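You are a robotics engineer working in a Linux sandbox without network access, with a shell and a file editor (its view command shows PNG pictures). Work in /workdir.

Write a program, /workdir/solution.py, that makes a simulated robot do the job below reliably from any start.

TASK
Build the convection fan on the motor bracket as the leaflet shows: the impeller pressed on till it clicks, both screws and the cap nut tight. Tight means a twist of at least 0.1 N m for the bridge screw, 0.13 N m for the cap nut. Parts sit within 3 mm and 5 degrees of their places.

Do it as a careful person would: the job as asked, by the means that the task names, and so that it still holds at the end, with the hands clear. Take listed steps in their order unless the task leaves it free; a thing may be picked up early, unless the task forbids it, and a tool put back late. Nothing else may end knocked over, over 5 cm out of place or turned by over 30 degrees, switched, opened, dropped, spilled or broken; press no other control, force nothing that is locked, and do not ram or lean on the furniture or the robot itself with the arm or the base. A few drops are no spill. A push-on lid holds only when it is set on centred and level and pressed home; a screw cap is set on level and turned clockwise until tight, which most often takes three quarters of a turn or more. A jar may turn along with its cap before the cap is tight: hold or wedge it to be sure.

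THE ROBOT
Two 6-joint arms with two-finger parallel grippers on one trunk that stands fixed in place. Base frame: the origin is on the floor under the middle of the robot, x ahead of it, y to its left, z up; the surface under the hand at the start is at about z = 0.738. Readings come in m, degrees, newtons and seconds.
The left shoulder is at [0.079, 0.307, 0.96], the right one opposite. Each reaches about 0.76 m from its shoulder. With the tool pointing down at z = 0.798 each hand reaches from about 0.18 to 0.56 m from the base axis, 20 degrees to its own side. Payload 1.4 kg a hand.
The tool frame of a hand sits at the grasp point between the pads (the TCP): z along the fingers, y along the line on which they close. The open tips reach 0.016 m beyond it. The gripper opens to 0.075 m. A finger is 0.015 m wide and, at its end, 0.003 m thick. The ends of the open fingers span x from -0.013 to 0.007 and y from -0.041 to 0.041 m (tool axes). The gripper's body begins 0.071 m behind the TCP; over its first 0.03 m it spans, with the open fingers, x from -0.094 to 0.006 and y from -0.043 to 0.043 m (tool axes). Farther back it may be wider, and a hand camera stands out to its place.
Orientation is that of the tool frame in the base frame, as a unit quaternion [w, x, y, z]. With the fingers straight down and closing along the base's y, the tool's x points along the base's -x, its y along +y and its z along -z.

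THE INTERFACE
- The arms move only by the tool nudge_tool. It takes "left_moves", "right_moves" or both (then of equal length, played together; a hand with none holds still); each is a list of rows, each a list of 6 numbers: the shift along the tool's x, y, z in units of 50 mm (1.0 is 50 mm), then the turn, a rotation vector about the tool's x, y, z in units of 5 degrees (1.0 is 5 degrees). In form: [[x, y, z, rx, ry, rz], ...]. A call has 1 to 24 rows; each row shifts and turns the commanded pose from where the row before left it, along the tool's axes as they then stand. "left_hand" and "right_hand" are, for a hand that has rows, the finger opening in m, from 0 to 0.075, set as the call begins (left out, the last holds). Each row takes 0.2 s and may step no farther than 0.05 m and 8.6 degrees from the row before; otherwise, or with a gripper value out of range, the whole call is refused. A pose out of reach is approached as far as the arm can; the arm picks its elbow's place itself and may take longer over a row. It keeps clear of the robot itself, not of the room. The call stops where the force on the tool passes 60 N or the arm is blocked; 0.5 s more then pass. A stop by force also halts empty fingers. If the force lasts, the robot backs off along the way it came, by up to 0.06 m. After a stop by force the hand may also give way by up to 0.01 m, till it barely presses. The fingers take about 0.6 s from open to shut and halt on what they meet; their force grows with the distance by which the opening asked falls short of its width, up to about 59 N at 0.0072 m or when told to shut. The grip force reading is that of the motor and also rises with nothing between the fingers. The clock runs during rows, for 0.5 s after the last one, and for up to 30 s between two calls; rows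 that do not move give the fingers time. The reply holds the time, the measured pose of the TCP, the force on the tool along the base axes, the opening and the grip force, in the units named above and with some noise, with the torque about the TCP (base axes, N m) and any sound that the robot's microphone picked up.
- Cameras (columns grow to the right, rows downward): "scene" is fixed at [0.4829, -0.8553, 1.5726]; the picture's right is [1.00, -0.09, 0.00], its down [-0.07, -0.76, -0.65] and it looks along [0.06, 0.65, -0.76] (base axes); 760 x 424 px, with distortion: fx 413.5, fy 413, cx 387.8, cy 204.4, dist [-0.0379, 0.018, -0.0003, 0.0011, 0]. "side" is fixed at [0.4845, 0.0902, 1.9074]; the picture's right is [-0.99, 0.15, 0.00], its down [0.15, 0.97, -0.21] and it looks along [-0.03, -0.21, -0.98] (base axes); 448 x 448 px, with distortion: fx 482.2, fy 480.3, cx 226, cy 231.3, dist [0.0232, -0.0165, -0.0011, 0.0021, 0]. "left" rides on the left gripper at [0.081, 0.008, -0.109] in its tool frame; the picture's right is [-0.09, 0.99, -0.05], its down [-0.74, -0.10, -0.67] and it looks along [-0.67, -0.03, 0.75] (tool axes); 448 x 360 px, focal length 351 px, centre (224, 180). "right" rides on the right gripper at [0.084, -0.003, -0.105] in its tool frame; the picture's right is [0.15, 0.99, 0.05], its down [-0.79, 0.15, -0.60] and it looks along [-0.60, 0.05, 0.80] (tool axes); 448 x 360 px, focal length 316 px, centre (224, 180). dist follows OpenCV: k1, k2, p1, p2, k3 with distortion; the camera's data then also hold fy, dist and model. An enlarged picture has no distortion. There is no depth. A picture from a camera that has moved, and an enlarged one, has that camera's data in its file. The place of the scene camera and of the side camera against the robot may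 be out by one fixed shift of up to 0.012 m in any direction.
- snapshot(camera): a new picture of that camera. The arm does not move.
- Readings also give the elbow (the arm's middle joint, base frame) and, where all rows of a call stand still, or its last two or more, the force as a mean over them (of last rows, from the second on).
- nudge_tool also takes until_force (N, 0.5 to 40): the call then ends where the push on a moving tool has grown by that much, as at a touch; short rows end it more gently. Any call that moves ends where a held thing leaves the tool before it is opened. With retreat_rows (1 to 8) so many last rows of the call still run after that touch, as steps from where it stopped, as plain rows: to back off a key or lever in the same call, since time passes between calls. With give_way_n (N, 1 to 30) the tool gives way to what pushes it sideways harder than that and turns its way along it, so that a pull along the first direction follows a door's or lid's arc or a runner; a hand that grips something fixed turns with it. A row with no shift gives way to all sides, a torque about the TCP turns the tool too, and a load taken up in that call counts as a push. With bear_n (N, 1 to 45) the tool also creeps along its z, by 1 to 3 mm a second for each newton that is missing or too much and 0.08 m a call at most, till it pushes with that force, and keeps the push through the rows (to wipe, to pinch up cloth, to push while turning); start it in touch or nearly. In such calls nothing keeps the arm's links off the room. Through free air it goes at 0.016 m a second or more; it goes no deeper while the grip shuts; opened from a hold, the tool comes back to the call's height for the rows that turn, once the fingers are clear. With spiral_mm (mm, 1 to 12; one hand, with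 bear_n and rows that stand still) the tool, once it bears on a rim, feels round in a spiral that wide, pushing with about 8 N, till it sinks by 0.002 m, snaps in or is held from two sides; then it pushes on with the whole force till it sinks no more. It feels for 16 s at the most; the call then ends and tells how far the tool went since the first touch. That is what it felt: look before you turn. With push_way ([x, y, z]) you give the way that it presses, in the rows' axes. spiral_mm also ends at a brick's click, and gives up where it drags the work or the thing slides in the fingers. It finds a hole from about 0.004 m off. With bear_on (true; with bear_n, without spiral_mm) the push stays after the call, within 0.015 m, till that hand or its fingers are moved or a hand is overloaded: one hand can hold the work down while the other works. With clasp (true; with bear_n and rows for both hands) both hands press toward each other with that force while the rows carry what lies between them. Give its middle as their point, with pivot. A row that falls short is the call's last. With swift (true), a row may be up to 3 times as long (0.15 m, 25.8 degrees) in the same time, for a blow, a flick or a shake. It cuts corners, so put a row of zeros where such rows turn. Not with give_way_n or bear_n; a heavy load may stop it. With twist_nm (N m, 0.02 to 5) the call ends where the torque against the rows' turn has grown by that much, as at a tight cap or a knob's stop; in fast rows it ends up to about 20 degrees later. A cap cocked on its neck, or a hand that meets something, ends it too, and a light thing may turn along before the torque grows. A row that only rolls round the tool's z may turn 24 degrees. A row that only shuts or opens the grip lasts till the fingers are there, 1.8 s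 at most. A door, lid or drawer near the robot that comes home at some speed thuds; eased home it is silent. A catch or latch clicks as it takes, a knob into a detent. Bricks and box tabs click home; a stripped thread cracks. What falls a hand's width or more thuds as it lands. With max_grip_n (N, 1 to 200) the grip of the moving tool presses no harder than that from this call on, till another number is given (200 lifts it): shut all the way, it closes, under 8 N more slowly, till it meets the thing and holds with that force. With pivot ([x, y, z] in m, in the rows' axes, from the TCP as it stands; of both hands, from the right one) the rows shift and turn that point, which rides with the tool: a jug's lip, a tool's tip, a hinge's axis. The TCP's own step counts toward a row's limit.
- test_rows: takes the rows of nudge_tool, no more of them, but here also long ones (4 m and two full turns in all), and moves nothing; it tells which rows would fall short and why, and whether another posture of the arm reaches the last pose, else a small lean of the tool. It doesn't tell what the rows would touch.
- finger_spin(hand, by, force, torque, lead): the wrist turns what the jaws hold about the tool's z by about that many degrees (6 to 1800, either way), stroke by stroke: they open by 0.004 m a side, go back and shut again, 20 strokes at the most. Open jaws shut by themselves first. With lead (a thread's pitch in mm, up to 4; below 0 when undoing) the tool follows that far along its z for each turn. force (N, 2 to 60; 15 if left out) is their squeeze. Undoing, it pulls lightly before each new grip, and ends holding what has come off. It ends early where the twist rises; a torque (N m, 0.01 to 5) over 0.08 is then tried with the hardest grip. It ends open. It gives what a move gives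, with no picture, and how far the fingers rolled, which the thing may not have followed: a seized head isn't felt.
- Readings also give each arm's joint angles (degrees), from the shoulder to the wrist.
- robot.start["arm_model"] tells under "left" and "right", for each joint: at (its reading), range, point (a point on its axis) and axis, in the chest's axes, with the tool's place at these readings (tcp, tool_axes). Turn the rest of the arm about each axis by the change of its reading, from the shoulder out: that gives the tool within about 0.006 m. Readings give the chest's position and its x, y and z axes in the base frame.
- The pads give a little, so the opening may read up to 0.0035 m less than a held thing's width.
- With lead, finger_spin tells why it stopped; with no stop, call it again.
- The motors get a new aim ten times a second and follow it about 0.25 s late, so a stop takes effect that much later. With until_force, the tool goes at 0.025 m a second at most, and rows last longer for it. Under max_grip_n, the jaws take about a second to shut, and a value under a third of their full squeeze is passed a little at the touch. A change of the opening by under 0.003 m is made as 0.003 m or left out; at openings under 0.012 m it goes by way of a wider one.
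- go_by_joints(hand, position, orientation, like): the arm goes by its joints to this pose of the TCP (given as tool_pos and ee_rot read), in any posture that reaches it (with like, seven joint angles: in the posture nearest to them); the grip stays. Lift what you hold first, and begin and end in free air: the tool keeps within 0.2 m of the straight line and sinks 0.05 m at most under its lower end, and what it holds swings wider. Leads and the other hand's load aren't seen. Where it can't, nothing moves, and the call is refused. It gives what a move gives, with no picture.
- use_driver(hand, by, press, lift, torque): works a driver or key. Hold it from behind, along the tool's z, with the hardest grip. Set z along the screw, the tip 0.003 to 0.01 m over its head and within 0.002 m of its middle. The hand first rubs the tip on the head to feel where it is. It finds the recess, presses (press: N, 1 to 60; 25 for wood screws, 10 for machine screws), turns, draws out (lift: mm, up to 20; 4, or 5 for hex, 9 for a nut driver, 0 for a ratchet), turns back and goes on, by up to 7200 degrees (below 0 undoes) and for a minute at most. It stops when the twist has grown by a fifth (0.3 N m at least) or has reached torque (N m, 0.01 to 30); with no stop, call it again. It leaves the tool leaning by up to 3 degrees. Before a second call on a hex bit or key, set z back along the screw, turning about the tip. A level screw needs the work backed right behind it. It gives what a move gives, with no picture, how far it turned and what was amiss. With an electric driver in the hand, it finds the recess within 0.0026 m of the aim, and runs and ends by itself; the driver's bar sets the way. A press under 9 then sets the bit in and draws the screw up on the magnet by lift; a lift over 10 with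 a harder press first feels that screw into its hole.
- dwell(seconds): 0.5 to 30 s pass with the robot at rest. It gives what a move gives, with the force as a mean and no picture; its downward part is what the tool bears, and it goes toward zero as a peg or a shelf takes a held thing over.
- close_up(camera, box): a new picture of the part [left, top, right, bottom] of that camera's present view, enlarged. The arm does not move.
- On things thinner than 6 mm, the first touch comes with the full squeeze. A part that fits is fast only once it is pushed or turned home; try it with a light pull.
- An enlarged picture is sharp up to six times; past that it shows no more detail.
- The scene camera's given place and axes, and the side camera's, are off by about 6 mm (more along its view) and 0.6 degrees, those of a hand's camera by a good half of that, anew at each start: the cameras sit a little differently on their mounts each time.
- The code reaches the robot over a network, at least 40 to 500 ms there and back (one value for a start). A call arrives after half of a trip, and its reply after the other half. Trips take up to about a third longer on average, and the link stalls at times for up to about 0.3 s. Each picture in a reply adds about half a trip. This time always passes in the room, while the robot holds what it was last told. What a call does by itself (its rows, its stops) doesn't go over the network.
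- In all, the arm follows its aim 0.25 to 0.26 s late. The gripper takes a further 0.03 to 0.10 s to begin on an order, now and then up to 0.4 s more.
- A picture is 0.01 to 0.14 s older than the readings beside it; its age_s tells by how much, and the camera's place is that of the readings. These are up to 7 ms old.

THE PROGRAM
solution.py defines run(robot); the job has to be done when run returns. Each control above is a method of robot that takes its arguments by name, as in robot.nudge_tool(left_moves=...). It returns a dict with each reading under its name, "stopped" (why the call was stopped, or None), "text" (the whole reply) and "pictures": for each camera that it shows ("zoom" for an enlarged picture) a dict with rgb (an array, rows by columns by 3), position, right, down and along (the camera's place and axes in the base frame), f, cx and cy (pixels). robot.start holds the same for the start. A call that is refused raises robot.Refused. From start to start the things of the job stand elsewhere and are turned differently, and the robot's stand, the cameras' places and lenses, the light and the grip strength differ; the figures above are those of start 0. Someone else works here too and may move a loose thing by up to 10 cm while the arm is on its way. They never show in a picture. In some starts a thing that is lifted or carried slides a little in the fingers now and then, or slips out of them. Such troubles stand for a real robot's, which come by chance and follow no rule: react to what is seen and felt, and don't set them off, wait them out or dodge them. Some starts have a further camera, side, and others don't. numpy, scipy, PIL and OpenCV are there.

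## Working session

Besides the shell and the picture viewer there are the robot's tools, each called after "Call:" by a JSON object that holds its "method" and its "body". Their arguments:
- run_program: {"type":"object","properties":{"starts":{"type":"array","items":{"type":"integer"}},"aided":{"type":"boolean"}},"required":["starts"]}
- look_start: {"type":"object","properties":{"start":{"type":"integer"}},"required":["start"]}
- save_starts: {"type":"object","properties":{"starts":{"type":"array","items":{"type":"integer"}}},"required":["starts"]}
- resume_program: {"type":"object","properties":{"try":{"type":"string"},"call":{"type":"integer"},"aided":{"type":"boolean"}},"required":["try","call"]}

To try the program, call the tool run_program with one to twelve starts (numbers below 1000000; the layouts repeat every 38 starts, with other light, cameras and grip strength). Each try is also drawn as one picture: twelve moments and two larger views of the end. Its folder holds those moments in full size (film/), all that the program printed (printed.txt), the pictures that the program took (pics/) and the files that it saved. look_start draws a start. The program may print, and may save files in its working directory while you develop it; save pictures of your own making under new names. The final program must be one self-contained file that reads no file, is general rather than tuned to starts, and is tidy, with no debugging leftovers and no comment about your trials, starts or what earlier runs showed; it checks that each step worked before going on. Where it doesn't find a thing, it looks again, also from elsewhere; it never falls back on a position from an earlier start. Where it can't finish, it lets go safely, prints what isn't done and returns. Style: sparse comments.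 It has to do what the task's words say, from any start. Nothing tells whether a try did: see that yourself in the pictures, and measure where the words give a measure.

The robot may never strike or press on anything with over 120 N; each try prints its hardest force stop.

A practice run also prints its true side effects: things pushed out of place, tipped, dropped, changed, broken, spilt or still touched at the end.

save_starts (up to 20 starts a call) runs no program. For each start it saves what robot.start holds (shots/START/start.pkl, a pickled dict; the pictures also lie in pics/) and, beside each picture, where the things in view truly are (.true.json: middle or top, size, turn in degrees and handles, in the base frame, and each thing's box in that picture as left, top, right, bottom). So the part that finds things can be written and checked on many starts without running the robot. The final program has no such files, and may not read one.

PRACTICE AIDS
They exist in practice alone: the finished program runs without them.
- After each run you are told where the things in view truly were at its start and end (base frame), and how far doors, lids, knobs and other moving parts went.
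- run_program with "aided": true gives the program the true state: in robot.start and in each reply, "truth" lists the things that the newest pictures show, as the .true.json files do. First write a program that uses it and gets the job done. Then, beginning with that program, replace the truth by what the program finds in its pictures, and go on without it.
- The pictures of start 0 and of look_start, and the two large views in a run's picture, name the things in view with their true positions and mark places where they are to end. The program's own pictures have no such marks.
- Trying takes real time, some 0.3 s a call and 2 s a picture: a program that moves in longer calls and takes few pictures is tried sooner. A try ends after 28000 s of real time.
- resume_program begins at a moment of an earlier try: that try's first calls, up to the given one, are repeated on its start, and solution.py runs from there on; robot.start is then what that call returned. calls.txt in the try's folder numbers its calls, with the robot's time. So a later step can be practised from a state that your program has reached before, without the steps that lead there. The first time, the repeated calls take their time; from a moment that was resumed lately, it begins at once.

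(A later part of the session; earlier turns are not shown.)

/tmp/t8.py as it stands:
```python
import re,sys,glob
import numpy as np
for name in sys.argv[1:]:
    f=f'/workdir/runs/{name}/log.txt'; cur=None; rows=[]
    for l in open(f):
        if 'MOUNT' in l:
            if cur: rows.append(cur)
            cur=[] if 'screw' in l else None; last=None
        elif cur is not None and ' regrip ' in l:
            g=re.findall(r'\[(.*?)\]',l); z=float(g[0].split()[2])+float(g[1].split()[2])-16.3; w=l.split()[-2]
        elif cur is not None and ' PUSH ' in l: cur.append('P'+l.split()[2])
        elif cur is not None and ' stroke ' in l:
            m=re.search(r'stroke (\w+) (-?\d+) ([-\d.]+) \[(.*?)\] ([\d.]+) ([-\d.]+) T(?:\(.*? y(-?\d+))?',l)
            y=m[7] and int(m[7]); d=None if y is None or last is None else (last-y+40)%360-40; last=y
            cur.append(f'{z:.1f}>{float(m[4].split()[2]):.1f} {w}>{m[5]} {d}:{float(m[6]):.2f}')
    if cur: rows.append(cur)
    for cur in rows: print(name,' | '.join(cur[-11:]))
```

Call:
{"method": "run_program", "body": {"starts": [107,96,138,176,214,145], "aided": true}}

```text
start 107: the program ran to its end; ended at 1712 s after 958 calls; force stops 0; side effects: none; picture: runs/056_start107/film.png
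truly, at the start (base frame, m): motor bracket middle [0.509, -0.004, 0.772], turned 170.0 degrees; long spacer middle [0.319, -0.108, 0.751], turned -20.0 degrees; short spacer middle [0.338, -0.032, 0.749], turned 6.0 degrees; long spacer middle [0.298, -0.07, 0.751], turned -131.0 degrees; short spacer middle [0.407, -0.163, 0.749], turned -172.0 degrees; motor rotor middle [0.319, 0.182, 0.803], turned -38.0 degrees; motor stator middle [0.33, 0.12, 0.758], turned 30.0 degrees; thrust bush middle [0.464, 0.352, 0.748], turned 148.0 degrees; bearing bridge middle [0.27, 0.212, 0.748], turned -99.0 degrees; cooling disc middle [0.468, -0.229, 0.749], turned -73.0 degrees; shaft collar middle [0.478, -0.298, 0.749], turned 120.0 degrees; fiber washer middle [0.613, -0.175, 0.758], turned 89.0 degrees; bridge screw middle [0.355, 0.069, 0.747], turned 76.0 degrees; fan impeller middle [0.608, -0.31, 0.752], turned -156.0 degrees; cap nut middle [0.512, -0.152, 0.752], turned -72.0 degrees; electric cross screwdriver middle [0.49, 0.25, 0.902], turned -75.0 degrees
truly, at the end (base frame, m): motor bracket middle [0.359, -0.02, 0.772], turned 134.0 degrees; short spacer middle [0.376, -0.038, 0.791], turned -42.0 degrees; long spacer middle [0.34, 0.0, 0.758], turned -119.0 degrees; short spacer middle [0.341, 0.0, 0.791], turned -129.0 degrees; motor rotor middle [0.36, -0.02, 0.81], turned -57.0 degrees; motor stator middle [0.349, -0.008, 0.78], turned 132.0 degrees; thrust bush middle [0.36, -0.02, 0.791], turned 74.0 degrees; bearing bridge middle [0.36, -0.019, 0.802], turned -47.0 degrees; cooling disc middle [0.468, -0.229, 0.749], turned -73.0 degrees; shaft collar middle [0.478, -0.298, 0.749], turned 120.0 degrees; fiber washer middle [0.613, -0.175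, 0.758], turned 89.0 degrees; bridge screw middle [0.341, -0.001, 0.802], turned 63.0 degrees; bridge screw middle [0.377, -0.038, 0.802], turned -104.0 degrees; fan impeller middle [0.608, -0.31, 0.752], turned -156.0 degrees; cap nut middle [0.512, -0.152, 0.752], turned -72.0 degrees; return box lid flap middle [0.346, 0.581, 0.745], turned to 0.0 degrees (shut 90.0, open 0.0)
truly, parts that move: return box lid flap turns from 90 (shut) to 0 (open) degrees: 0 at the start, 0 to 0 on the way, 0 at the end
The screw is turned home, with a twist of 0.13 N m.
The screw is turned home, with a twist of 0.20 N m.

start 96: the program ran to its end; ended at 1846 s after 942 calls; force stops 0; side effects: none; picture: runs/056_start96/film.png
truly, at the start (base frame, m): motor bracket middle [0.477, 0.016, 0.762], turned -75.0 degrees; long spacer middle [0.322, -0.066, 0.741], turned 5.0 degrees; short spacer middle [0.557, 0.03, 0.739], turned -80.0 degrees; long spacer middle [0.307, 0.091, 0.741], turned -149.0 degrees; short spacer middle [0.356, -0.146, 0.739], turned -102.0 degrees; motor rotor middle [0.387, -0.065, 0.793], turned -59.0 degrees; motor stator middle [0.385, 0.174, 0.748], turned -134.0 degrees; thrust bush middle [0.473, 0.147, 0.738], turned -158.0 degrees; bearing bridge middle [0.454, -0.137, 0.738], turned -110.0 degrees; cooling disc middle [0.375, 0.001, 0.739], turned -102.0 degrees; shaft collar middle [0.384, -0.284, 0.739], turned 90.0 degrees; fiber washer middle [0.537, -0.168, 0.747], turned 113.0 degrees; bridge screw middle [0.599, 0.089, 0.737], turned 179.0 degrees; bridge screw middle [0.295, 0.135, 0.737], turned -41.0 degrees; fan impeller middle [0.593, -0.33, 0.742], turned 37.0 degrees; cap nut middle [0.408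, -0.344, 0.742], turned -144.0 degrees
truly, at the end (base frame, m): motor bracket middle [0.347, 0.024, 0.762], turned 16.0 degrees; long spacer middle [0.322, 0.016, 0.748], turned -47.0 degrees; short spacer middle [0.373, 0.031, 0.782], turned -99.0 degrees; long spacer middle [0.372, 0.032, 0.748], turned 172.0 degrees; short spacer middle [0.323, 0.017, 0.782], turned -102.0 degrees; motor rotor middle [0.347, 0.024, 0.8], turned 1.0 degrees; motor stator middle [0.363, 0.028, 0.77], turned 15.0 degrees; thrust bush middle [0.347, 0.023, 0.781], turned 145.0 degrees; bearing bridge middle [0.346, 0.023, 0.792], turned -164.0 degrees; cooling disc middle [0.469, 0.279, 0.739], turned -90.0 degrees; shaft collar middle [0.384, -0.284, 0.739], turned 90.0 degrees; fiber washer middle [0.537, -0.168, 0.747], turned 113.0 degrees; bridge screw middle [0.322, 0.017, 0.792], turned -20.0 degrees; bridge screw middle [0.372, 0.031, 0.792], turned 128.0 degrees; fan impeller middle [0.593, -0.33, 0.742], turned 37.0 degrees; cap nut middle [0.408, -0.344, 0.742], turned -144.0 degrees
Trying again: the short spacer has slid in the fingers.
The screw is turned home, with a twist of 0.27 N m.
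The screw is turned home, with a twist of 0.19 N m.

start 138: the program ran to its end; ended at 2482 s after 1187 calls; force stops 0; side effects: none; picture: runs/056_start138/film.png
truly, at the start (base frame, m): motor bracket middle [0.658, 0.049, 0.774], turned -66.0 degrees; long spacer middle [0.661, -0.078, 0.753], turned -179.0 degrees; short spacer middle [0.417, 0.201, 0.751], turned 79.0 degrees; long spacer middle [0.562, 0.3, 0.753], turned 79.0 degrees; short spacer middle [0.694, -0.331, 0.751], turned 94.0 degrees; motor rotor middle [0.419, 0.04, 0.805], turned 137.0 degrees; motor stator middle [0.571, 0.201, 0.76], turned -69.0 degrees; thrust bush middle [0.546, 0.032, 0.751], turned -91.0 degrees; bearing bridge middle [0.501, 0.032, 0.75], turned -50.0 degrees; cooling disc middle [0.455, -0.024, 0.751], turned -2.0 degrees; shaft collar middle [0.53, 0.382, 0.751], turned 129.0 degrees; fiber washer middle [0.497, 0.141, 0.761], turned -126.0 degrees; bridge screw middle [0.46, 0.093, 0.749], turned 75.0 degrees; bridge screw middle [0.69, 0.298, 0.749], turned 145.0 degrees; fan impeller middle [0.556, -0.213, 0.754], turned -36.0 degrees; cap nut middle [0.584, -0.373, 0.754], turned 122.0 degrees
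truly, at the end (base frame, m): motor bracket middle [0.409, 0.212, 0.774], turned -95.0 degrees; long spacer middle [0.408, 0.187, 0.76], turned -140.0 degrees; short spacer middle [0.412, 0.237, 0.794], turned 118.0 degrees; long spacer middle [0.412, 0.238, 0.76], turned 85.0 degrees; short spacer middle [0.407, 0.186, 0.794], turned 161.0 degrees; motor rotor middle [0.409, 0.212, 0.812], turned 173.0 degrees; motor stator middle [0.407, 0.196, 0.782], turned -96.0 degrees; thrust bush middle [0.41, 0.212, 0.794], turned -45.0 degrees; bearing bridge middle [0.409, 0.213, 0.804], turned -96.0 degrees; cooling disc middle [0.455, -0.024, 0.751], turned -2.0 degrees; shaft collar middle [0.53, 0.382, 0.751], turned 129.0 degrees; fiber washer middle [0.497, 0.141, 0.761], turned -126.0 degrees; bridge screw middle [0.412, 0.238, 0.805], turned 140.0 degrees; bridge screw middle [0.407, 0.186, 0.804], turned -8.0 degrees; fan impeller middle [0.556, -0.213, 0.754], turned -36.0 degrees; cap nut middle [0.584, -0.373, 0.754], turned 122.0 degrees
Trying again: the grip on the short spacer missed.
Trying again: the short spacer does not go on.
Trying again: the short spacer does not go on.
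The screw is turned home, with a twist of 0.41 N m.
The screw is turned home, with a twist of 0.45 N m.
EXC olution.py", line 2760, in persist
    CHECKPOINT(self, pending)
    ~~~~~~~~~~^^^^^^^^^^^^^^^
  File "solution.py", line 2926, in CHECKPOINT
    if _time.time() - _T0 > LIMIT: raise SystemError('time limit')
                                   ^^^^^^^^^^^^^^^^^^^^^^^^^^^^^^^
SystemError: time limit

start 176: the program ran to its end; ended at 2141 s after 1124 calls; force stops 0; side effects: none; picture: runs/056_start176/film.png
truly, at the start (base frame, m): motor bracket middle [0.658, 0.049, 0.774], turned -66.0 degrees; long spacer middle [0.661, -0.078, 0.753], turned -180.0 degrees; short spacer middle [0.417, 0.201, 0.751], turned 79.0 degrees; long spacer middle [0.562, 0.3, 0.753], turned 79.0 degrees; short spacer middle [0.694, -0.331, 0.751], turned 94.0 degrees; motor rotor middle [0.419, 0.04, 0.805], turned 137.0 degrees; motor stator middle [0.571, 0.201, 0.76], turned -69.0 degrees; thrust bush middle [0.546, 0.032, 0.751], turned -91.0 degrees; bearing bridge middle [0.501, 0.032, 0.75], turned -50.0 degrees; cooling disc middle [0.455, -0.024, 0.751], turned -2.0 degrees; shaft collar middle [0.53, 0.382, 0.751], turned 129.0 degrees; fiber washer middle [0.497, 0.141, 0.761], turned -126.0 degrees; bridge screw middle [0.459, 0.088, 0.749], turned 36.0 degrees; fan impeller middle [0.556, -0.213, 0.754], turned -36.0 degrees; cap nut middle [0.584, -0.373, 0.754], turned 122.0 degrees; return box right lid wing middle [0.338, 0.694, 0.747], turned to 0.0 degrees (shut 90.0, open 0.0)
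truly, at the end (base frame, m): motor bracket middle [0.416, 0.205, 0.774], turned -105.0 degrees; long spacer middle [0.41, 0.18, 0.76], turned -142.0 degrees; short spacer middle [0.423, 0.23, 0.794], turned 128.0 degrees; long spacer middle [0.424, 0.23, 0.76], turned 169.0 degrees; short spacer middle [0.41, 0.18, 0.794], turned 154.0 degrees; motor rotor middle [0.416, 0.205, 0.812], turned 155.0 degrees; motor stator middle [0.412, 0.189, 0.782], turned -106.0 degrees; thrust bush middle [0.416, 0.206, 0.794], turned -59.0 degrees; bearing bridge middle [0.415, 0.205, 0.804], turned -105.0 degrees; cooling disc middle [0.455, -0.024, 0.751], turned -2.0 degrees; shaft collar middle [0.53, 0.382, 0.751], turned 129.0 degrees; fiber washer middle [0.497, 0.141, 0.761], turned -126.0 degrees; bridge screw middle [0.423, 0.23, 0.805], turned 25.0 degrees; bridge screw middle [0.409, 0.18, 0.804], turned 154.0 degrees; fan impeller middle [0.556, -0.213, 0.754], turned -36.0 degrees; cap nut middle [0.584, -0.373, 0.754], turned 122.0 degrees
truly, parts that move: return box right lid wing turns from 90 (shut) to 0 (open) degrees: 0 at the start, 0 to 0 on the way, 0 at the end; return box lid flap turns from 90 (shut) to 0 (open) degrees: 0 at the start, 0 to 0 on the way, 0 at the end
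Trying again: the long spacer has moved.
Trying again: the short spacer has slid in the fingers.
The screw is turned home, with a twist of 0.29 N m.
Trying again: the screw is not where it should be.
Trying again: the screw has moved.
Trying again: the screw cannot be made out between the fingers.
Trying again: the screw has moved.
Trying again: the screw has moved.
Trying again: the screw is not where it should be.
The screw is turned home, with a twist of 0.27 N m.

start 214: the program ran to its end; ended at 1699 s after 990 calls; force stops 0; side effects: none; picture: runs/056_start214/film.png
truly, at the start (base frame, m): motor bracket middle [0.658, 0.049, 0.774], turned -66.0 degrees; long spacer middle [0.661, -0.078, 0.753], turned -180.0 degrees; short spacer middle [0.417, 0.201, 0.751], turned 79.0 degrees; long spacer middle [0.562, 0.3, 0.753], turned 79.0 degrees; short spacer middle [0.694, -0.331, 0.751], turned 94.0 degrees; motor rotor middle [0.419, 0.04, 0.805], turned 137.0 degrees; motor stator middle [0.571, 0.201, 0.76], turned -69.0 degrees; thrust bush middle [0.546, 0.032, 0.751], turned -91.0 degrees; bearing bridge middle [0.501, 0.032, 0.75], turned -50.0 degrees; cooling disc middle [0.455, -0.024, 0.751], turned -2.0 degrees; shaft collar middle [0.53, 0.382, 0.751], turned 129.0 degrees; fiber washer middle [0.497, 0.141, 0.761], turned -126.0 degrees; bridge screw middle [0.464, 0.087, 0.749], turned 75.0 degrees; bridge screw middle [0.683, 0.297, 0.749], turned 47.0 degrees; fan impeller middle [0.556, -0.213, 0.754], turned -36.0 degrees; cap nut middle [0.584, -0.373, 0.754], turned 122.0 degrees
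truly, at the end (base frame, m): motor bracket middle [0.42, 0.195, 0.774], turned -106.0 degrees; long spacer middle [0.413, 0.17, 0.76], turned -142.0 degrees; short spacer middle [0.426, 0.219, 0.794], turned 48.0 degrees; long spacer middle [0.427, 0.221, 0.76], turned -139.0 degrees; short spacer middle [0.412, 0.17, 0.794], turned 58.0 degrees; motor rotor middle [0.419, 0.195, 0.812], turned 158.0 degrees; motor stator middle [0.414, 0.179, 0.782], turned -106.0 degrees; thrust bush middle [0.419, 0.195, 0.794], turned -83.0 degrees; bearing bridge middle [0.419, 0.195, 0.804], turned -106.0 degrees; cooling disc middle [0.455, -0.024, 0.751], turned -2.0 degrees; shaft collar middle [0.53, 0.382, 0.751], turned 129.0 degrees; fiber washer middle [0.497, 0.141, 0.761], turned -126.0 degrees; bridge screw middle [0.427, 0.22, 0.804], turned 79.0 degrees; bridge screw middle [0.683, 0.297, 0.749], turned 47.0 degrees; fan impeller middle [0.556, -0.213, 0.754], turned -36.0 degrees; cap nut middle [0.584, -0.373, 0.754], turned 122.0 degrees
Trying again: the screw has moved.
Trying again: the screw is not where it should be.
Trying again: the screw has moved.
Trying again: the long spacer does not go on.
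Trying again: the left arm was stopped in row 10 (left hand): the held thing left the tool.
Trying again: the grip on the short spacer missed.
Trying again: the short spacer is not where it should be.
The screw is turned home, with a twist of 0.24 N m.
Trying again: the screw has moved.
Trying again: the screw is not where it should be.
Trying again: the screw cannot be taken where it lies.
Trying again: the screw cannot be taken where it lies.
Trying again: the screw cannot be taken where it lies.
Trying again: the screw cannot be taken where it lies.
Trying again: the screw cannot be taken where it lies.
Trying again: the screw cannot be taken where it lies.
Trying again: the screw cannot be taken where it lies.
Trying again: the screw cannot be taken where it lies.
GAVE UP the screw cannot be taken where it lies

start 145: the program ran to its end; ended at 1755 s after 1072 calls; force stops 0; side effects: none; picture: runs/056_start145/film.png
truly, at the start (base frame, m): motor bracket middle [0.509, -0.004, 0.772], turned 170.0 degrees; long spacer middle [0.319, -0.108, 0.751], turned -20.0 degrees; short spacer middle [0.338, -0.032, 0.749], turned 6.0 degrees; long spacer middle [0.298, -0.07, 0.751], turned -131.0 degrees; short spacer middle [0.407, -0.163, 0.749], turned -172.0 degrees; motor rotor middle [0.319, 0.182, 0.803], turned -38.0 degrees; motor stator middle [0.33, 0.12, 0.758], turned 30.0 degrees; thrust bush middle [0.464, 0.352, 0.748], turned 148.0 degrees; bearing bridge middle [0.27, 0.212, 0.748], turned -99.0 degrees; cooling disc middle [0.468, -0.229, 0.749], turned -73.0 degrees; shaft collar middle [0.478, -0.298, 0.749], turned 120.0 degrees; fiber washer middle [0.613, -0.175, 0.758], turned 89.0 degrees; bridge screw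 middle [0.347, 0.066, 0.747], turned -10.0 degrees; fan impeller middle [0.608, -0.31, 0.752], turned -156.0 degrees; cap nut middle [0.512, -0.152, 0.752], turned -72.0 degrees; electric cross screwdriver middle [0.49, 0.25, 0.902], turned -75.0 degrees
truly, at the end (base frame, m): motor bracket middle [0.333, -0.018, 0.772], turned 114.0 degrees; short spacer middle [0.343, -0.041, 0.791], turned -51.0 degrees; long spacer middle [0.343, -0.041, 0.758], turned -148.0 degrees; short spacer middle [0.322, 0.007, 0.791], turned 104.0 degrees; motor rotor middle [0.333, -0.018, 0.81], turned -85.0 degrees; motor stator middle [0.326, -0.003, 0.78], turned 113.0 degrees; thrust bush middle [0.333, -0.018, 0.791], turned 84.0 degrees; bearing bridge middle [0.334, -0.018, 0.802], turned -67.0 degrees; cooling disc middle [0.468, -0.229, 0.749], turned -73.0 degrees; shaft collar middle [0.478, -0.298, 0.749], turned 120.0 degrees; fiber washer middle [0.613, -0.175, 0.758], turned 89.0 degrees; bridge screw middle [0.322, 0.006, 0.802], turned 128.0 degrees; bridge screw middle [0.343, -0.041, 0.802], turned -149.0 degrees; fan impeller middle [0.608, -0.31, 0.752], turned -156.0 degrees; cap nut middle [0.512, -0.152, 0.752], turned -72.0 degrees; return box lid flap middle [0.346, 0.581, 0.745], turned to 0.0 degrees (shut 90.0, open 0.0)
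truly, parts that move: return box lid flap turns from 90 (shut) to 0 (open) degrees: 0 at the start, 0 to 0 on the way, 0 at the end; way bar (green end pushed in: it drives in; red: o slides from -5 (shut) to 5 (open) mm: 5 at the start, 5 to 5 on the way, 5 at the end
Trying again: the fingers find nothing to turn.
The screw is turned home, with a twist of 0.59 N m.
Trying again: the fingers find nothing to turn.
The screw is turned home, with a twist of 0.60 N m.
```

```bash
cd /workdir && cp final_053.py solution.py && python3 /tmp/t8.py 056_start107 056_start96 056_start138 056_start176 056_start214 056_start145 2>&1 | cut -c1-220 | head -120
```

```text
056_start107 0.6>0.8 9.5>9.4 42:0.11 | 0.9>1.7 9.4>9.1 12:0.04 | 1.6>2.0 9.1>9.2 3:0.10 | 1.8>2.5 9.0>9.4 3:0.12 | 0.9>2.5 8.8>9.4 3:0.13 | P0 | 1.2>1.9 9.0>9.2 2:0.19 | P6 | -0.4>0.8 9.4>9.2 51:0.15 | P6 | -0.4>1.1 9.4>
056_start107 0.4>-0.2 9.5>9.5 79:0.05 | 0.1>-0.1 9.4>9.4 77:0.07 | -0.1>-0.3 9.4>9.5 77:0.19 | -0.1>0.4 9.4>9.4 40:0.22 | -0.0>0.6 9.1>9.4 2:0.18 | P0 | -0.3>0.5 9.5>9.2 1:0.22 | P6 | -1.5>-0.4 9.5>9.2 2:0.20 | P6 | -0.9
056_start96 0.3>-0.1 9.4>9.4 52:0.10 | 0.3>0.1 9.4>9.4 53:0.12 | 0.5>0.6 9.4>9.4 40:0.26 | 0.3>0.5 9.4>9.0 25:0.29 | 0.4>0.7 9.4>9.4 21:0.18 | P0 | 0.3>0.7 9.4>9.4 3:0.18 | P6 | -1.0>-0.4 9.0>9.4 2:0.24 | P6 | -1.1>-0.5 
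056_start96 -0.1>-0.0 9.4>9.4 110:0.07 | -0.0>0.1 9.4>9.4 111:0.04 | 0.4>0.4 9.0>9.0 98:0.13 | -0.3>0.4 9.4>9.4 67:0.19 | -0.5>0.5 9.4>9.0 10:0.21 | P0 | -0.2>0.2 9.0>9.0 1:0.24 | P6 | -1.5>-0.5 9.0>9.0 1:0.25 | P6 | -1.
056_start138 0.5>0.3 9.8>9.8 69:0.13 | 0.4>0.2 9.8>9.8 68:0.11 | 0.1>0.0 9.5>9.5 66:0.18 | 0.1>0.3 9.5>9.1 64:0.44 | 0.3>1.0 9.1>9.1 1:0.40 | P0 | 0.2>0.6 9.1>9.1 0:0.39 | P6 | -0.7>0.2 9.1>9.1 0:0.37 | P6 | -0.9>0.0 9.1
056_start138 0.8>0.2 9.8>9.8 86:0.20 | 0.8>0.2 9.8>9.8 87:0.13 | 0.8>-0.0 9.5>9.5 85:0.17 | 0.5>0.6 9.1>8.8 80:0.48 | -0.1>0.8 9.5>8.4 4:0.31 | P0 | 0.6>0.9 9.1>9.1 0:0.32 | P6 | -0.4>0.1 9.1>9.1 0:0.36 | P6 | -0.6>-0.5 
056_start176 -0.4>-0.3 9.5>9.5 79:0.10 | -0.5>-0.2 9.4>9.2 76:0.07 | -0.6>-0.5 9.4>9.4 76:0.19 | -0.0>0.3 9.2>9.0 47:0.31 | -0.5>0.3 9.5>9.0 5:0.18 | P0 | -0.7>0.3 9.4>9.1 28:0.19 | P6 | -1.6>-0.7 9.1>9.1 0:0.23 | P6 | -
056_start176 1.1>0.5 9.2>9.2 86:0.03 | 0.5>-0.1 9.4>9.4 86:0.07 | 0.3>-0.1 9.4>9.4 84:0.16 | 0.2>0.1 9.2>9.1 45:0.29 | 0.4>0.6 9.2>9.0 6:0.27 | P0 | 0.5>0.6 9.1>9.0 10:0.16 | P6 | -0.6>-0.2 9.0>9.1 2:0.16 | P6 | -0.5>-0.
056_start214 0.4>0.1 9.5>9.5 88:0.09 | 0.4>0.1 9.5>9.5 85:0.07 | 0.2>0.0 9.5>9.5 85:0.14 | 0.0>-0.2 9.5>9.5 84:0.18 | -0.2>0.4 9.5>8.8 60:0.27 | P0 | -0.4>0.5 9.5>9.1 0:0.20 | P6 | -1.2>-0.1 9.5>8.8 0:0.17 | P6 | -1.2>-0
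056_start145 0.3>1.5 9.9>9.9 109:0.12 | 0.1>1.8 9.6>9.6 96:0.11 | 0.6>1.7 9.6>9.6 85:0.15 | 0.3>1.7 9.6>9.6 83:0.36 | 0.8>0.8 9.3>9.3 50:0.63 | P0 | -0.2>1.7 9.3>9.3 0:0.59 | P6 | -1.6>-0.5 9.6>9.3 0:0.64 | P6 | 1.8>2.8 
056_start145 0.4>-0.1 9.9>9.9 61:0.27 | 0.4>-0.3 9.9>9.9 63:0.22 | 0.2>0.1 9.9>9.9 61:0.21 | 0.7>0.1 9.9>9.9 64:0.07 | 0.7>0.2 9.6>9.6 63:-0.01 | 0.2>-0.2 9.9>9.9 62:0.17 | 0.1>-0.0 9.6>9.6 61:0.15 | 0.0>-0.0 9.6>9.6 60:
```

```bash
cd /workdir && grep -n -E "DRAW|drawn|TROUBLE|GAVE" runs/056_start214/log.txt | cut -c1-260 | head -60; ls runs/056_start214 | head -50
```

```text
668:#169 TROUBLE the screw has moved []
674:#172 TROUBLE the screw is not where it should be [([464, 87, 749], 75.0, 76), ([683, 297, 749], 47.0, 76)]
719:#190 TROUBLE the screw has moved []
879:#334 TROUBLE the long spacer does not go on []
995:#403 TROUBLE the left arm was stopped in row 10 (left hand): the held thing left the tool []
1142:#507 TROUBLE the grip on the short spacer missed []
1148:#510 TROUBLE the short spacer is not where it should be [([427, 219, 794], 114.0, 0), ([755, -341, 751], -99.0, 0)]
1605:#873 TROUBLE the screw has moved []
1611:#878 TROUBLE the screw is not where it should be [([427, 220, 804], 79.0, 0), ([683, 297, 749], 47.0, 76)]
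1838:#964 TROUBLE the screw cannot be taken where it lies []
1848:#967 TROUBLE the screw cannot be taken where it lies []
1858:#970 TROUBLE the screw cannot be taken where it lies []
1868:#973 TROUBLE the screw cannot be taken where it lies []
1878:#976 TROUBLE the screw cannot be taken where it lies []
1888:#979 TROUBLE the screw cannot be taken where it lies []
1898:#982 TROUBLE the screw cannot be taken where it lies []
1908:#985 TROUBLE the screw cannot be taken where it lies []
1918:#988 TROUBLE the screw cannot be taken where it lies []
1919:#988 GAVE UP the screw cannot be taken where it lies Traceback (most recent call last):
calls.txt
f0005.jpg
f0006.jpg
f0007.jpg
f0008.jpg
f0009.jpg
f0010.jpg
f0011.jpg
f0012.jpg
f0013.jpg
f0014.jpg
f0015.jpg
f0016.jpg
f0017.jpg
f0018.jpg
f0019.jpg
f0020.jpg
f0021.jpg
f0022.jpg
f0023.jpg
f0024.jpg
f0025.jpg
f0026.jpg
f0027.jpg
f0028.jpg
f0029.jpg
f0030.jpg
f0031.jpg
f0032.jpg
f0033.jpg
f0034.jpg
f0035.jpg
f0036.jpg
f0037.jpg
f0038.jpg
f0039.jpg
f0040.jpg
f0041.jpg
f0042.jpg
f0043.jpg
f0044.jpg
f0045.jpg
f0046.jpg
f0047.jpg
f0048.jpg
f0049.jpg
f0050.jpg
f0051.jpg
f0052.jpg
f0053.jpg
```

```bash
cd /workdir && cat /tmp/t8.py; python3 /tmp/t8.py 056_start107 056_start96 056_start138 056_start176 056_start214 056_start145 2>&1 | sed -e 's/.*\(|[^|]*|[^|]*| P0\)/\1/' 
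```

```text
import re,sys,glob
import numpy as np
for name in sys.argv[1:]:
    f=f'/workdir/runs/{name}/log.txt'; cur=None; rows=[]
    for l in open(f):
        if 'MOUNT' in l:
            if cur: rows.append(cur)
            cur=[] if 'screw' in l else None; last=None
        elif cur is not None and ' regrip ' in l:
            g=re.findall(r'\[(.*?)\]',l); z=float(g[0].split()[2])+float(g[1].split()[2])-16.3; w=l.split()[-2]
        elif cur is not None and ' PUSH ' in l: cur.append('P'+l.split()[2])
        elif cur is not None and ' stroke ' in l:
            m=re.search(r'stroke (\w+) (-?\d+) ([-\d.]+) \[(.*?)\] ([\d.]+) ([-\d.]+) T(?:\(.*? y(-?\d+))?',l)
            y=m[7] and int(m[7]); d=None if y is None or last is None else (last-y+40)%360-40; last=y
            cur.append(f'{z:.1f}>{float(m[4].split()[2]):.1f} {w}>{m[5]} {d}:{float(m[6]):.2f}')
    if cur: rows.append(cur)
    for cur in rows: print(name,' | '.join(cur[-11:]))
| 1.8>2.5 9.0>9.4 3:0.12 | 0.9>2.5 8.8>9.4 3:0.13 | P0 | 1.2>1.9 9.0>9.2 2:0.19 | P6 | -0.4>0.8 9.4>9.2 51:0.15 | P6 | -0.4>1.1 9.4>9.1 0:0.14
| -0.1>0.4 9.4>9.4 40:0.22 | -0.0>0.6 9.1>9.4 2:0.18 | P0 | -0.3>0.5 9.5>9.2 1:0.22 | P6 | -1.5>-0.4 9.5>9.2 2:0.20 | P6 | -0.9>-1.4 9.5>9.5 50:0.21
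| 0.3>0.5 9.4>9.0 25:0.29 | 0.4>0.7 9.4>9.4 21:0.18 | P0 | 0.3>0.7 9.4>9.4 3:0.18 | P6 | -1.0>-0.4 9.0>9.4 2:0.24 | P6 | -1.1>-0.5 9.0>9.4 2:0.24
| -0.3>0.4 9.4>9.4 67:0.19 | -0.5>0.5 9.4>9.0 10:0.21 | P0 | -0.2>0.2 9.0>9.0 1:0.24 | P6 | -1.5>-0.5 9.0>9.0 1:0.25 | P6 | -1.3>-0.4 9.0>9.0 1:0.27
| 0.1>0.3 9.5>9.1 64:0.44 | 0.3>1.0 9.1>9.1 1:0.40 | P0 | 0.2>0.6 9.1>9.1 0:0.39 | P6 | -0.7>0.2 9.1>9.1 0:0.37 | P6 | -0.9>0.0 9.1>9.1 0:0.40
| 0.5>0.6 9.1>8.8 80:0.48 | -0.1>0.8 9.5>8.4 4:0.31 | P0 | 0.6>0.9 9.1>9.1 0:0.32 | P6 | -0.4>0.1 9.1>9.1 0:0.36 | P6 | -0.6>-0.5 9.5>9.5 0:0.37
| -0.0>0.3 9.2>9.0 47:0.31 | -0.5>0.3 9.5>9.0 5:0.18 | P0 | -0.7>0.3 9.4>9.1 28:0.19 | P6 | -1.6>-0.7 9.1>9.1 0:0.23 | P6 | -1.7>-0.4 9.2>9.1 0:0.18
| 0.2>0.1 9.2>9.1 45:0.29 | 0.4>0.6 9.2>9.0 6:0.27 | P0 | 0.5>0.6 9.1>9.0 10:0.16 | P6 | -0.6>-0.2 9.0>9.1 2:0.16 | P6 | -0.5>-0.2 9.0>9.1 1:0.20
| 0.0>-0.2 9.5>9.5 84:0.18 | -0.2>0.4 9.5>8.8 60:0.27 | P0 | -0.4>0.5 9.5>9.1 0:0.20 | P6 | -1.2>-0.1 9.5>8.8 0:0.17 | P6 | -1.2>-0.1 9.5>8.8 0:0.21
| 0.3>1.7 9.6>9.6 83:0.36 | 0.8>0.8 9.3>9.3 50:0.63 | P0 | -0.2>1.7 9.3>9.3 0:0.59 | P6 | -1.6>-0.5 9.6>9.3 0:0.64 | P6 | 1.8>2.8 0.0>0.0 0:0.07
| 0.2>-0.3 9.3>9.3 61:0.20 | -0.2>0.3 9.3>9.0 49:0.62 | P0
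```

```bash
cd /workdir && sed -n 1585,1660p runs/056_start214/log.txt | cut -c1-240; echo ...; sed -n 1815,1850p runs/056_start214/log.txt | cut -c1-240; sed -n 1918,1945p runs/056_start214/log.txt | cut -c1-200
```

```text
#868    fit left bush none
#868    fit left screw score 0.79 n 39 share 0.80 strain 0.5 d [ 0.19  0.05 -0.64] [-0.05  0.21 -0.  ]
#868    fit left screw none
#869    fit left screw score 0.52 n 147 share 0.85 strain 3.5 d [-0.05 -0.04  0.1 ] [ 0.03 -0.37  0.  ]
#869    fit left screw score 0.73 n 116 share 0.67 strain 0.5 d [ 1.12  0.2  -1.41] [  5.29 -20.73   0.06]
#869 shifted screw False
#869    fit left bracket score 0.94 n 62 share 0.08 strain 0.8 d [-0.04  0.    0.02] [0.02 0.01 0.03]
#869    fit left stator score 0.23 n 14 share 0.02 strain 0.1 d [ 0.   -0.01 -0.01] [ 0.   -0.    0.01]
#869    fit left rotor none
#869    fit left bridge score 0.81 n 94 share 0.25 strain 5.6 d [ 0.18 -0.12 -0.52] [-0.14  0.2  -0.03]
#869    fit left long spacer none
#869    fit left short spacer none
#869    fit left bush none
#871 CHECKPOINT
#871 PLAN screw 3.1828076991925878
#871 halfway screw 12 1.1828076991925878 1.1828076991925878
#871 PICK screw [324.73 173.87 741.09] right tilt 32.0 room 3.8631318051141337 cost 1.341071249198555 Style(x=0, z=13.8, width=11, floor=5.5, cost=0, axis=None, turn=0, lean=0) q [ 55.85  55.55 -15.71  24.29 -25.75 -46.66]
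#873    fit right screw score 0.31 n 151 share 1.00 strain 0.2 d [-0.43 -0.29 -0.38] [-0.    0.02  0.09]
#873    fit right screw score 0.39 n 223 share 1.00 strain 0.6 d [-2.26 -5.51  0.23] [-0.02 -0.04 73.11]
#873 shifted screw False
#873 TROUBLE the screw has moved []
#874 PLAN screw inf
#874 halfway screw 12 2.124727215301918 inf
#874 PICK screw [322.26 168.3  741.21] left tilt 24.0 room 4.779137863481214 cost 0.4654252703125997 Style(x=0, z=13.8, width=11, floor=5.5, cost=0, axis=None, turn=0, lean=0) q [-26.07  20.5   49.61  -0.68  -8.23 -27.98]
#878    fit left screw score 0.15 n 238 share 1.00 strain 2.5 d [2.86 0.26 1.65] [-0.05 -0.29  0.14]
#878    fit left screw score 0.30 n 204 share 0.74 strain 7.5 d [-3.05 -6.65  0.05] [ -0.08   0.05 -76.39]
#878 TROUBLE the screw is not where it should be [([427, 220, 804], 79.0, 0), ([683, 297, 749], 47.0, 76)]
#879 SEARCH screw [array([0.33, 0.17, 0.74])] False [([427, 220, 804], 79.0, 0), ([683, 297, 749], 47.0, 76)]
#881    fit left stator score 0.68 n 239 share 0.62 strain 7.6 d [-1.45  1.12  1.15] [0.17 0.29 0.47]
#881 cand screw [391.2  111.74 745.73]
#882    fit left screw score 0.11 n 65 share 0.29 strain 0.5 d [14.61  1.58 -0.33] [   0.07   -0.01 -166.3 ]
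#882 confirm left screw [389.41 113.32 745.4 ] 0.11 0.29 65 False 0.00 True
#882    fit left screw score 0.09 n 81 share 0.46 strain 3.0 d [-2.65  2.97 -1.28] [ 0.33 -0.07  0.01]
#882 confirm left screw [379.75 115.38 758.4 ] 0.09 0.46 81 False 0.00 True
#884    fit left bracket score 0.71 n 149 share 0.53 strain 1.5 d [ 0.52 -0.38 -0.47] [-0.15 -0.1   0.12]
#884    fit left stator score 0.63 n 188 share 0.61 strain 7.4 d [ 0.19 -0.05 -0.49] [ 0.   -0.2   0.05]
#884    fit left bridge score 0.97 n 61 share 0.46 strain 1.2 d [-0.04 -0.06  0.01] [ 0.09 -0.14  0.03]
#884    fit left disc score 0.73 n 78 share 0.55 strain 7.8 d [-1.09 -0.07  0.25] [-0.03  0.07 -0.25]
#884 cand screw [657.63  99.38 745.73]
#885    fit left screw score 0.32 n 46 share 0.41 strain 2.9 d [16.    1.23  3.59] [  -0.2   -0.1 -153.2]
#885 confirm left screw [669.53 107.7  749.32] 0.32 0.41 46 True 0.00 True
#885    fit left screw score 0.24 n 52 share 0.39 strain 5.8 d [ 1.82 -1.71  6.49] [-0.13  0.09  0.01]
#885 confirm left screw [657.11 106.53 766.17] 0.24 0.39 52 True 0.00 True
#885 cand screw [620.06  16.79 745.73]
#886    fit left screw score 0.25 n 46 share 0.40 strain 2.8 d [12.33 -6.03  3.19] [  0.43  -0.31 103.89]
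#886 confirm left screw [628.29  17.86 748.92] 0.25 0.40 46 True 0.00 True
#886    fit left screw score 0.25 n 52 share 0.39 strain 5.6 d [ 0.77 -2.77  6.16] [-0.02  0.11 -0.02]
#886 confirm left screw [619.06  24.14 765.84] 0.25 0.39 52 True 0.00 True
#886 cand screw [626.54  32.22 745.73]
#887    fit left screw score 0.28 n 56 share 0.44 strain 3.1 d [15.54  5.1   3.4 ] [   0.25    0.02 -141.48]
#887 confirm left screw [637.98  44.42 749.13] 0.28 0.44 56 True 0.00 True
#887    fit left screw score 0.22 n 54 share 0.40 strain 6.6 d [ 0.74 -3.36  6.41] [-0.04  0.16 -0.  ]
#887 confirm left screw [625.41  38.74 766.09] 0.22 0.40 54 True 0.00 True
#889    fit scene bracket score 0.96 n 168 share 0.66 strain 16.1 d [-0.33  0.17  0.36] [-0.   0.   0.1]
#889    fit scene stator score 0.53 n 288 share 0.82 strain 1.2 d [ 0.01  0.06 -0.01] [-0.01  0.02 -0.  ]
#889    fit scene bridge score 0.84 n 124 share 0.88 strain 1.7 d [-0.09  0.03  0.01] [-0.06 -0.14 -0.02]
#889    fit scene disc score 0.86 n 165 share 0.85 strain 0.0 d [ 0. -0. -0.] [-0.  0. -0.]
#890    fit scene stator score 0.47 n 472 share 0.82 strain 6.9 d [ 0.03  0.11 -0.07] [-0.01  0.04 -0.03]
#890    fit scene stator score 0.66 n 486 share 0.83 strain 0.9 d [-0.73  0.67 -0.01] [ 0.   -0.03  0.55]
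#890 shifted stator False
#890 cand screw [515.26 132.88 745.73]
#891    fit side bracket score 0.75 n 167 share 0.52 strain 6.0 d [0.09 0.11 0.07] [ 0.03 -0.02  0.  ]
#891    fit side stator score 0.65 n 300 share 0.75 strain 5.8 d [ 0.1  -0.01 -0.13] [-0.   -0.06  0.02]
#891    fit side bridge score 0.94 n 129 share 0.86 strain 2.0 d [-0.05 -0.02  0.08] [-0.17  0.13 -0.1 ]
#891 cand screw [348.38 165.91 745.73]
#892    fit side screw score 0.56 n 105 share 1.00 strain 2.0 d [9.99 8.49 0.73] [   0.58    0.36 -115.21]
#892 confirm side screw [346.07 167.3  746.46] 0.56 1.00 105 True 0.00 True
#892    fit side screw score 0.34 n 47 share 0.81 strain 2.5 d [-1.26 -2.4   1.16] [ 0.38 -1.05  0.04]
#892 confirm side screw [344.46 156.56 760.84] 0.34 0.81 47 True 0.00 True
#892 FOUND screw [342.04 159.8  747.2 ] 0.2 None [([427, 220, 804], 79.0, 0), ([683, 297, 749], 47.0, 76)]
#895    fit right screw score 0.17 n 225 share 1.00 strain 0.2 d [ 0.42 -0.16 -0.58] [-0.01 -0.03  0.16]
#895    fit right screw score 0.27 n 250 share 1.00 strain 1.5 d [ 1.3  -8.    1.27] [   0.17    0.24 -136.79]
#897    fit right screw score 0.25 n 202 share 1.00 strain 3.5 d [ 1.04 -4.31 -4.24] [-0.46  0.02 -0.55]
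#897    fit right screw score 0.33 n 274 share 1.00 strain 3.3 d [-11.07 -19.59  -4.84] [  -0.24   -0.18 -134.65]
#897 NOT VERIFIED screw
#902    fit left bracket score 0.92 n 103 share 0.38 strain 4.3 d [0.95 0.1  0.16] [ 0.32 -0.2  -0.01]
...
#954    fit right screw score 0.43 n 34 share 0.27 strain 7.2 d [-14.09 -12.49  -0.09] [0.73 0.5  0.04]
#954 confirm right screw [414.63 156.95 801.37] 0.43 0.27 34 True 0.12 0.42857142857142855
#959    fit left bridge score 0.91 n 114 share 0.88 strain 2.0 d [-0.62  0.13  0.8 ] [ 0.03  0.07 -0.17]
#960    fit left screw score 0.48 n 105 share 0.69 strain 10.4 d [  5.04 -25.21  -0.05] [  0.97  -0.25 149.28]
#960 confirm left screw [419.45 191.97 807.98] 0.48 0.69 105 True 0.29 0.6428571428571429
#960    fit left screw score 0.59 n 107 share 0.88 strain 0.4 d [ 1.27  1.99 -0.15] [ 0.05 -0.49 -0.05]
#960 confirm left screw [423.95 218.75 821.83] 0.59 0.88 107 True 0.00 0.42857142857142855
#960 FOUND screw [424.05 218.75 813.54] -1.0 bridge [([427, 220, 804], 79.0, 0), ([683, 297, 749], 47.0, 76)]
#962    fit left screw score 0.48 n 164 share 0.95 strain 1.8 d [ 0.75  0.82 -0.2 ] [  0.07  -0.11 -10.48]
#962    fit left bracket none
#962    fit left rotor score 0.84 n 76 share 0.21 strain 29.4 d [ 0.15 -0.78  0.58] [-0.18 -0.    0.26]
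#962    fit left bridge score 0.88 n 194 share 0.54 strain 5.5 d [-0.13  0.46  0.75] [ 0.03  0.07 -0.22]
#962    fit left short spacer none
#962    fit left screw none
#962 PLAN screw inf
#962 halfway screw 0 inf inf
#964    fit left screw score 0.44 n 136 share 0.95 strain 1.0 d [-0.13 -1.04 -0.2 ] [-0.09  0.02  0.47]
#964    fit left screw score 0.44 n 136 share 0.95 strain 0.1 d [-0.17 -1.06 -0.12] [-0.    0.01  0.41]
#964    fit left bracket score 0.87 n 55 share 0.09 strain 19.7 d [-0.17  0.76  0.46] [ 0.48 -0.08 -0.14]
#964    fit left rotor score 0.72 n 65 share 0.20 strain 15.3 d [ 0.6  -0.06 -0.78] [-0.18  0.06  0.13]
#964    fit left bridge score 0.70 n 130 share 0.45 strain 15.4 d [ 0.39 -0.03 -0.37] [-0.03  0.05  0.18]
#964    fit left short spacer none
#964    fit left screw score 0.73 n 28 share 0.21 strain 2.3 d [-0.1   0.03  0.03] [ 0.01  0.49 -0.06]
#964 TROUBLE the screw cannot be taken where it lies []
#965 PLAN screw inf
#965 halfway screw 0 inf inf
#967    fit left screw score 0.48 n 135 share 0.94 strain 0.1 d [0.3  0.36 0.16] [ 0.02 -0.03  0.08]
#967    fit left screw score 0.50 n 133 share 0.93 strain 0.1 d [ 0.55  0.34 -0.27] [ 0.03  0.06 -0.01]
#967    fit left bracket score 0.94 n 49 share 0.08 strain 4.3 d [-0.24  0.3   0.31] [ 0.18  0.   -0.15]
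#967    fit left rotor score 0.84 n 98 share 0.30 strain 9.5 d [-0.05 -0.13  0.47] [-0.16  0.    0.16]
#967    fit left bridge score 0.83 n 145 share 0.50 strain 1.6 d [ 0.03  0.02 -0.06] [-0.02  0.03 -0.02]
#967    fit left short spacer none
#967    fit left screw score 0.70 n 28 share 0.22 strain 0.3 d [-0.02  0.01 -0.01] [-0.    0.13 -0.02]
#967 TROUBLE the screw cannot be taken where it lies []
#968 PLAN screw inf
#968 halfway screw 0 inf inf
#988 TROUBLE the screw cannot be taken where it lies []
#988 GAVE UP the screw cannot be taken where it lies Traceback (most recent call last):
  File "solution.py", line 2968, in main
    try: B.build(); say('DONE')
         ~~~~~~~^^
  File "solution.py", line 2785, in build
    self.persist(self.fill, seat)
    ~~~~~~~~~~~~^^^^^^^^^^^^^^^^^
  File "solution.py", line 2766, in persist
    if move(*arguments):
       ~~~~^^^^^^^^^^^^
  File "solution.py", line 2966, in fill
    return _fill(self, seat)
  File "solution.py", line 2704, in fill
    raise Trouble(f'the {seat.kind} cannot be taken where it lies')
<run_path>.Trouble: the screw cannot be taken where it lies

#988 CHECKPOINT
#990 AUDIT long sp 26,0,7 t0; short s -25,-1,43 t0; long sp -27,-0,7 t0; short s 26,-1,43 t0; rotor 0,-1,8 t0; stator 1,-1,23 t0; bush 0,-1,44 t0; bridge 0,-1,55 t0; disc 201,94,-0 t0; collar -210,54,
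#990 real 3011.495871067047 cpu 273.203054716 MB 264
```

```bash
cd /workdir && wc -l src/*; grep -n "class Spinner" src/*; grep -n "def " src/j_skills.py src/k_*.py src/l_job.py | cut -c1-150
```

```text
   146 src/a_geom.py
   125 src/b_shapes.py
    70 src/c_parts.py
   202 src/d_vision.py
   104 src/e_belief.py
   284 src/f_arm.py
   177 src/g_world.py
   129 src/h_space.py
   233 src/i_plan.py
   735 src/j_skills.py
   329 src/k_find.py
   272 src/l_job.py
  2806 total
src/j_skills.py:317:class Spinner:
src/j_skills.py:13:    def __init__(self, thing):
src/j_skills.py:21:    def __init__(self, kind, x, z, guide, rim, top):
src/j_skills.py:26:    def clear(self):
src/j_skills.py:30:    def target(self, site):
src/j_skills.py:37:def leaflet():
src/j_skills.py:48:def poke(arm, point, askew, tilt, roll):
src/j_skills.py:57:    def travel(self, arm, T, opening=None):
src/j_skills.py:63:    def move(self, arm, T, opening=None):
src/j_skills.py:73:    def park(self, arm):
src/j_skills.py:78:    def withdraw(self, arm, least=0.03, margin=0.0):
src/j_skills.py:90:    def look(self, arm, thing, doubt=None, turn=0, least=0.0):
src/j_skills.py:101:    def peer(self, point):
src/j_skills.py:124:    def vantages(self, arm, point):
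src/j_skills.py:128:    def examine(self, arm, thing, shift=6):
src/j_skills.py:135:    def measure_others(self, view, point, radius, done, guide=None, arm=None):
src/j_skills.py:141:    def pick(self, hold):
src/j_skills.py:144:        def aim(distance):
src/j_skills.py:185:    def attach(self, hold):
src/j_skills.py:199:    def check_held(self, arm, view):
src/j_skills.py:211:    def release(self, arm):
src/j_skills.py:224:    def set_down(self, arm, T):
src/j_skills.py:227:        def over(height):
src/j_skills.py:246:    def draw(self, thing, brush):
src/j_skills.py:258:        def at(arm, slant, contact):
src/j_skills.py:261:        def strain(arm, slant, contact):
src/j_skills.py:264:        def room(shift):
src/j_skills.py:267:        def stroke(arm, slant, way, aside):
src/j_skills.py:312:def plumb(point, turn):
src/j_skills.py:320:    def __init__(self, arm, seat, spot, turns, opening):
src/j_skills.py:324:    def route(self):
src/j_skills.py:327:    def twist(self):
src/j_skills.py:330:    def holding(self):
src/j_skills.py:337:    def regrip(self, route):
src/j_skills.py:350:    def dragged(self):
src/j_skills.py:354:    def stroke(self, wary=False, **stop):
src/j_skills.py:365:    def drive_screw(self):
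src/j_skills.py:379:    def drive_nut(self):
src/j_skills.py:391:    def firmness(self):
src/j_skills.py:406:    def __init__(self, robot):
src/j_skills.py:410:    def inspect(self, arm, guide, rim, cameras=()):
src/j_skills.py:424:    def wiggle(self, arm, T, size):
src/j_skills.py:435:    def touch(self, arm, guide, spot, over):
src/j_skills.py:439:        def height():
src/j_skills.py:451:    def centre(self, arm, point, over, tolerance):
src/j_skills.py:455:    def thread(self, arm, seat, over):
src/j_skills.py:459:        def rim():
src/j_skills.py:462:        def depth():
src/j_skills.py:483:    def peck(self, arm, rim, deep):
src/j_skills.py:487:        def depth():
src/j_skills.py:502:    def slide(self, arm, seat, over, short):
src/j_skills.py:507:        def home():
src/j_skills.py:510:        def height():
src/j_skills.py:529:    def bed(self, arm, home, over):
src/j_skills.py:541:    def press(self, arm, seat, over):
src/j_skills.py:551:    def mount(self, arm, seat, goal, short):
src/j_skills.py:555:        def over(point, height):
src/j_skills.py:578:    def assume(self, thing, place, yaw, height_error):
src/j_skills.py:584:    def seated(self, arm, thing, limit, height_error, lean=14):
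src/j_skills.py:602:    def review(self, camera, shift=3):
src/j_skills.py:613:    def sector(self, arm, thing, tool, width):
src/j_skills.py:617:        def free(turn):
src/j_skills.py:624:    def tighten(self, seat, helper):
src/j_skills.py:641:    def proud(self, arm, seat):
src/j_skills.py:650:    def spin(self, seat, helper):
src/j_skills.py:655:        def at(turn, lift=0.0):
src/j_skills.py:689:    def steady(self, arm, swept):
src/j_skills.py:693:        def at(spot, askew, tilt, roll, lift=0.0):
src/j_skills.py:696:        def cost(way):
src/j_skills.py:711:    def wedge(self, arm):
src/j_skills.py:716:        def at(gap, tilt, roll, lift=0.0):
src/j_skills.py:721:        def cost(way):
src/k_find.py:14:def attitudes(kind, fallen):
src/k_find.py:22:def core(kind, T):
src/k_find.py:27:def carve(sights, level):
src/k_find.py:39:def opened(mask, *size):
src/k_find.py:43:def filled(shape, outlines):
src/k_find.py:50:def in_reach(points):
src/k_find.py:57:    def __init__(self, robot):
src/k_find.py:61:    def candidates(self, view, tones, kind, attitude):
src/k_find.py:92:    def overlap(self, points, things, exact=False):
src/k_find.py:100:    def likeness(self, view, kind, T, ledge, least):
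src/k_find.py:115:    def confirm(self, camera, kind, T, ledge=None, least=0.55):
src/k_find.py:142:    def unchart(self, thing):
src/k_find.py:149:    def known(self, kind):
src/k_find.py:152:    def missing(self):
src/k_find.py:155:    def spot(self, camera, view):
src/k_find.py:169:    def shows(self, view, thing):
src/k_find.py:173:    def blur(self, view, thing):
src/k_find.py:176:    def scan(self, camera, view):
src/k_find.py:198:    def visit(self, arm, inward, radius, height, tilt, roll, lean):
src/k_find.py:203:    def fixed_views(self, points, radius):
src/k_find.py:211:    def close_views(self, points):
src/k_find.py:217:    def wide_views(self):
src/k_find.py:227:    def search_ledges(self, kind):
src/k_find.py:244:    def verify(self, thing):
src/k_find.py:253:    def search(self, kind, thorough=True):
src/k_find.py:259:        def tour(*views):
src/k_find.py:271:    def regain(self):
src/k_find.py:283:    def register(self, view, C):
src/k_find.py:296:    def chart(self, solid):
src/k_find.py:317:    def survey(self):
src/l_job.py:11:    def __init__(self, robot):
src/l_job.py:16:    def loose(self, kind=None):
src/l_job.py:21:    def carrier(self):
src/l_job.py:24:    def outlook(self, thing):
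src/l_job.py:32:    def shift(self, thing, later, limit=np.inf, depth=0):
src/l_job.py:49:    def unblock(self, thing, depth=0):
src/l_job.py:60:    def dislodge(self, thing):
src/l_job.py:67:    def put_aside(self, arm):
src/l_job.py:74:    def sites(self, bracket):
src/l_job.py:81:        def cost(T, arm, moved):
src/l_job.py:106:    def place_bracket(self):
src/l_job.py:132:    def prepare(self):
src/l_job.py:149:    def fill(self, seat):
src/l_job.py:179:    def lose(self, thing):
src/l_job.py:187:    def recover(self, trouble):
src/l_job.py:214:    def gather(self):
src/l_job.py:221:    def persist(self, move, *arguments):
src/l_job.py:243:    def build(self):
src/l_job.py:253:    def finish(self):
src/l_job.py:262:def run(robot):
```

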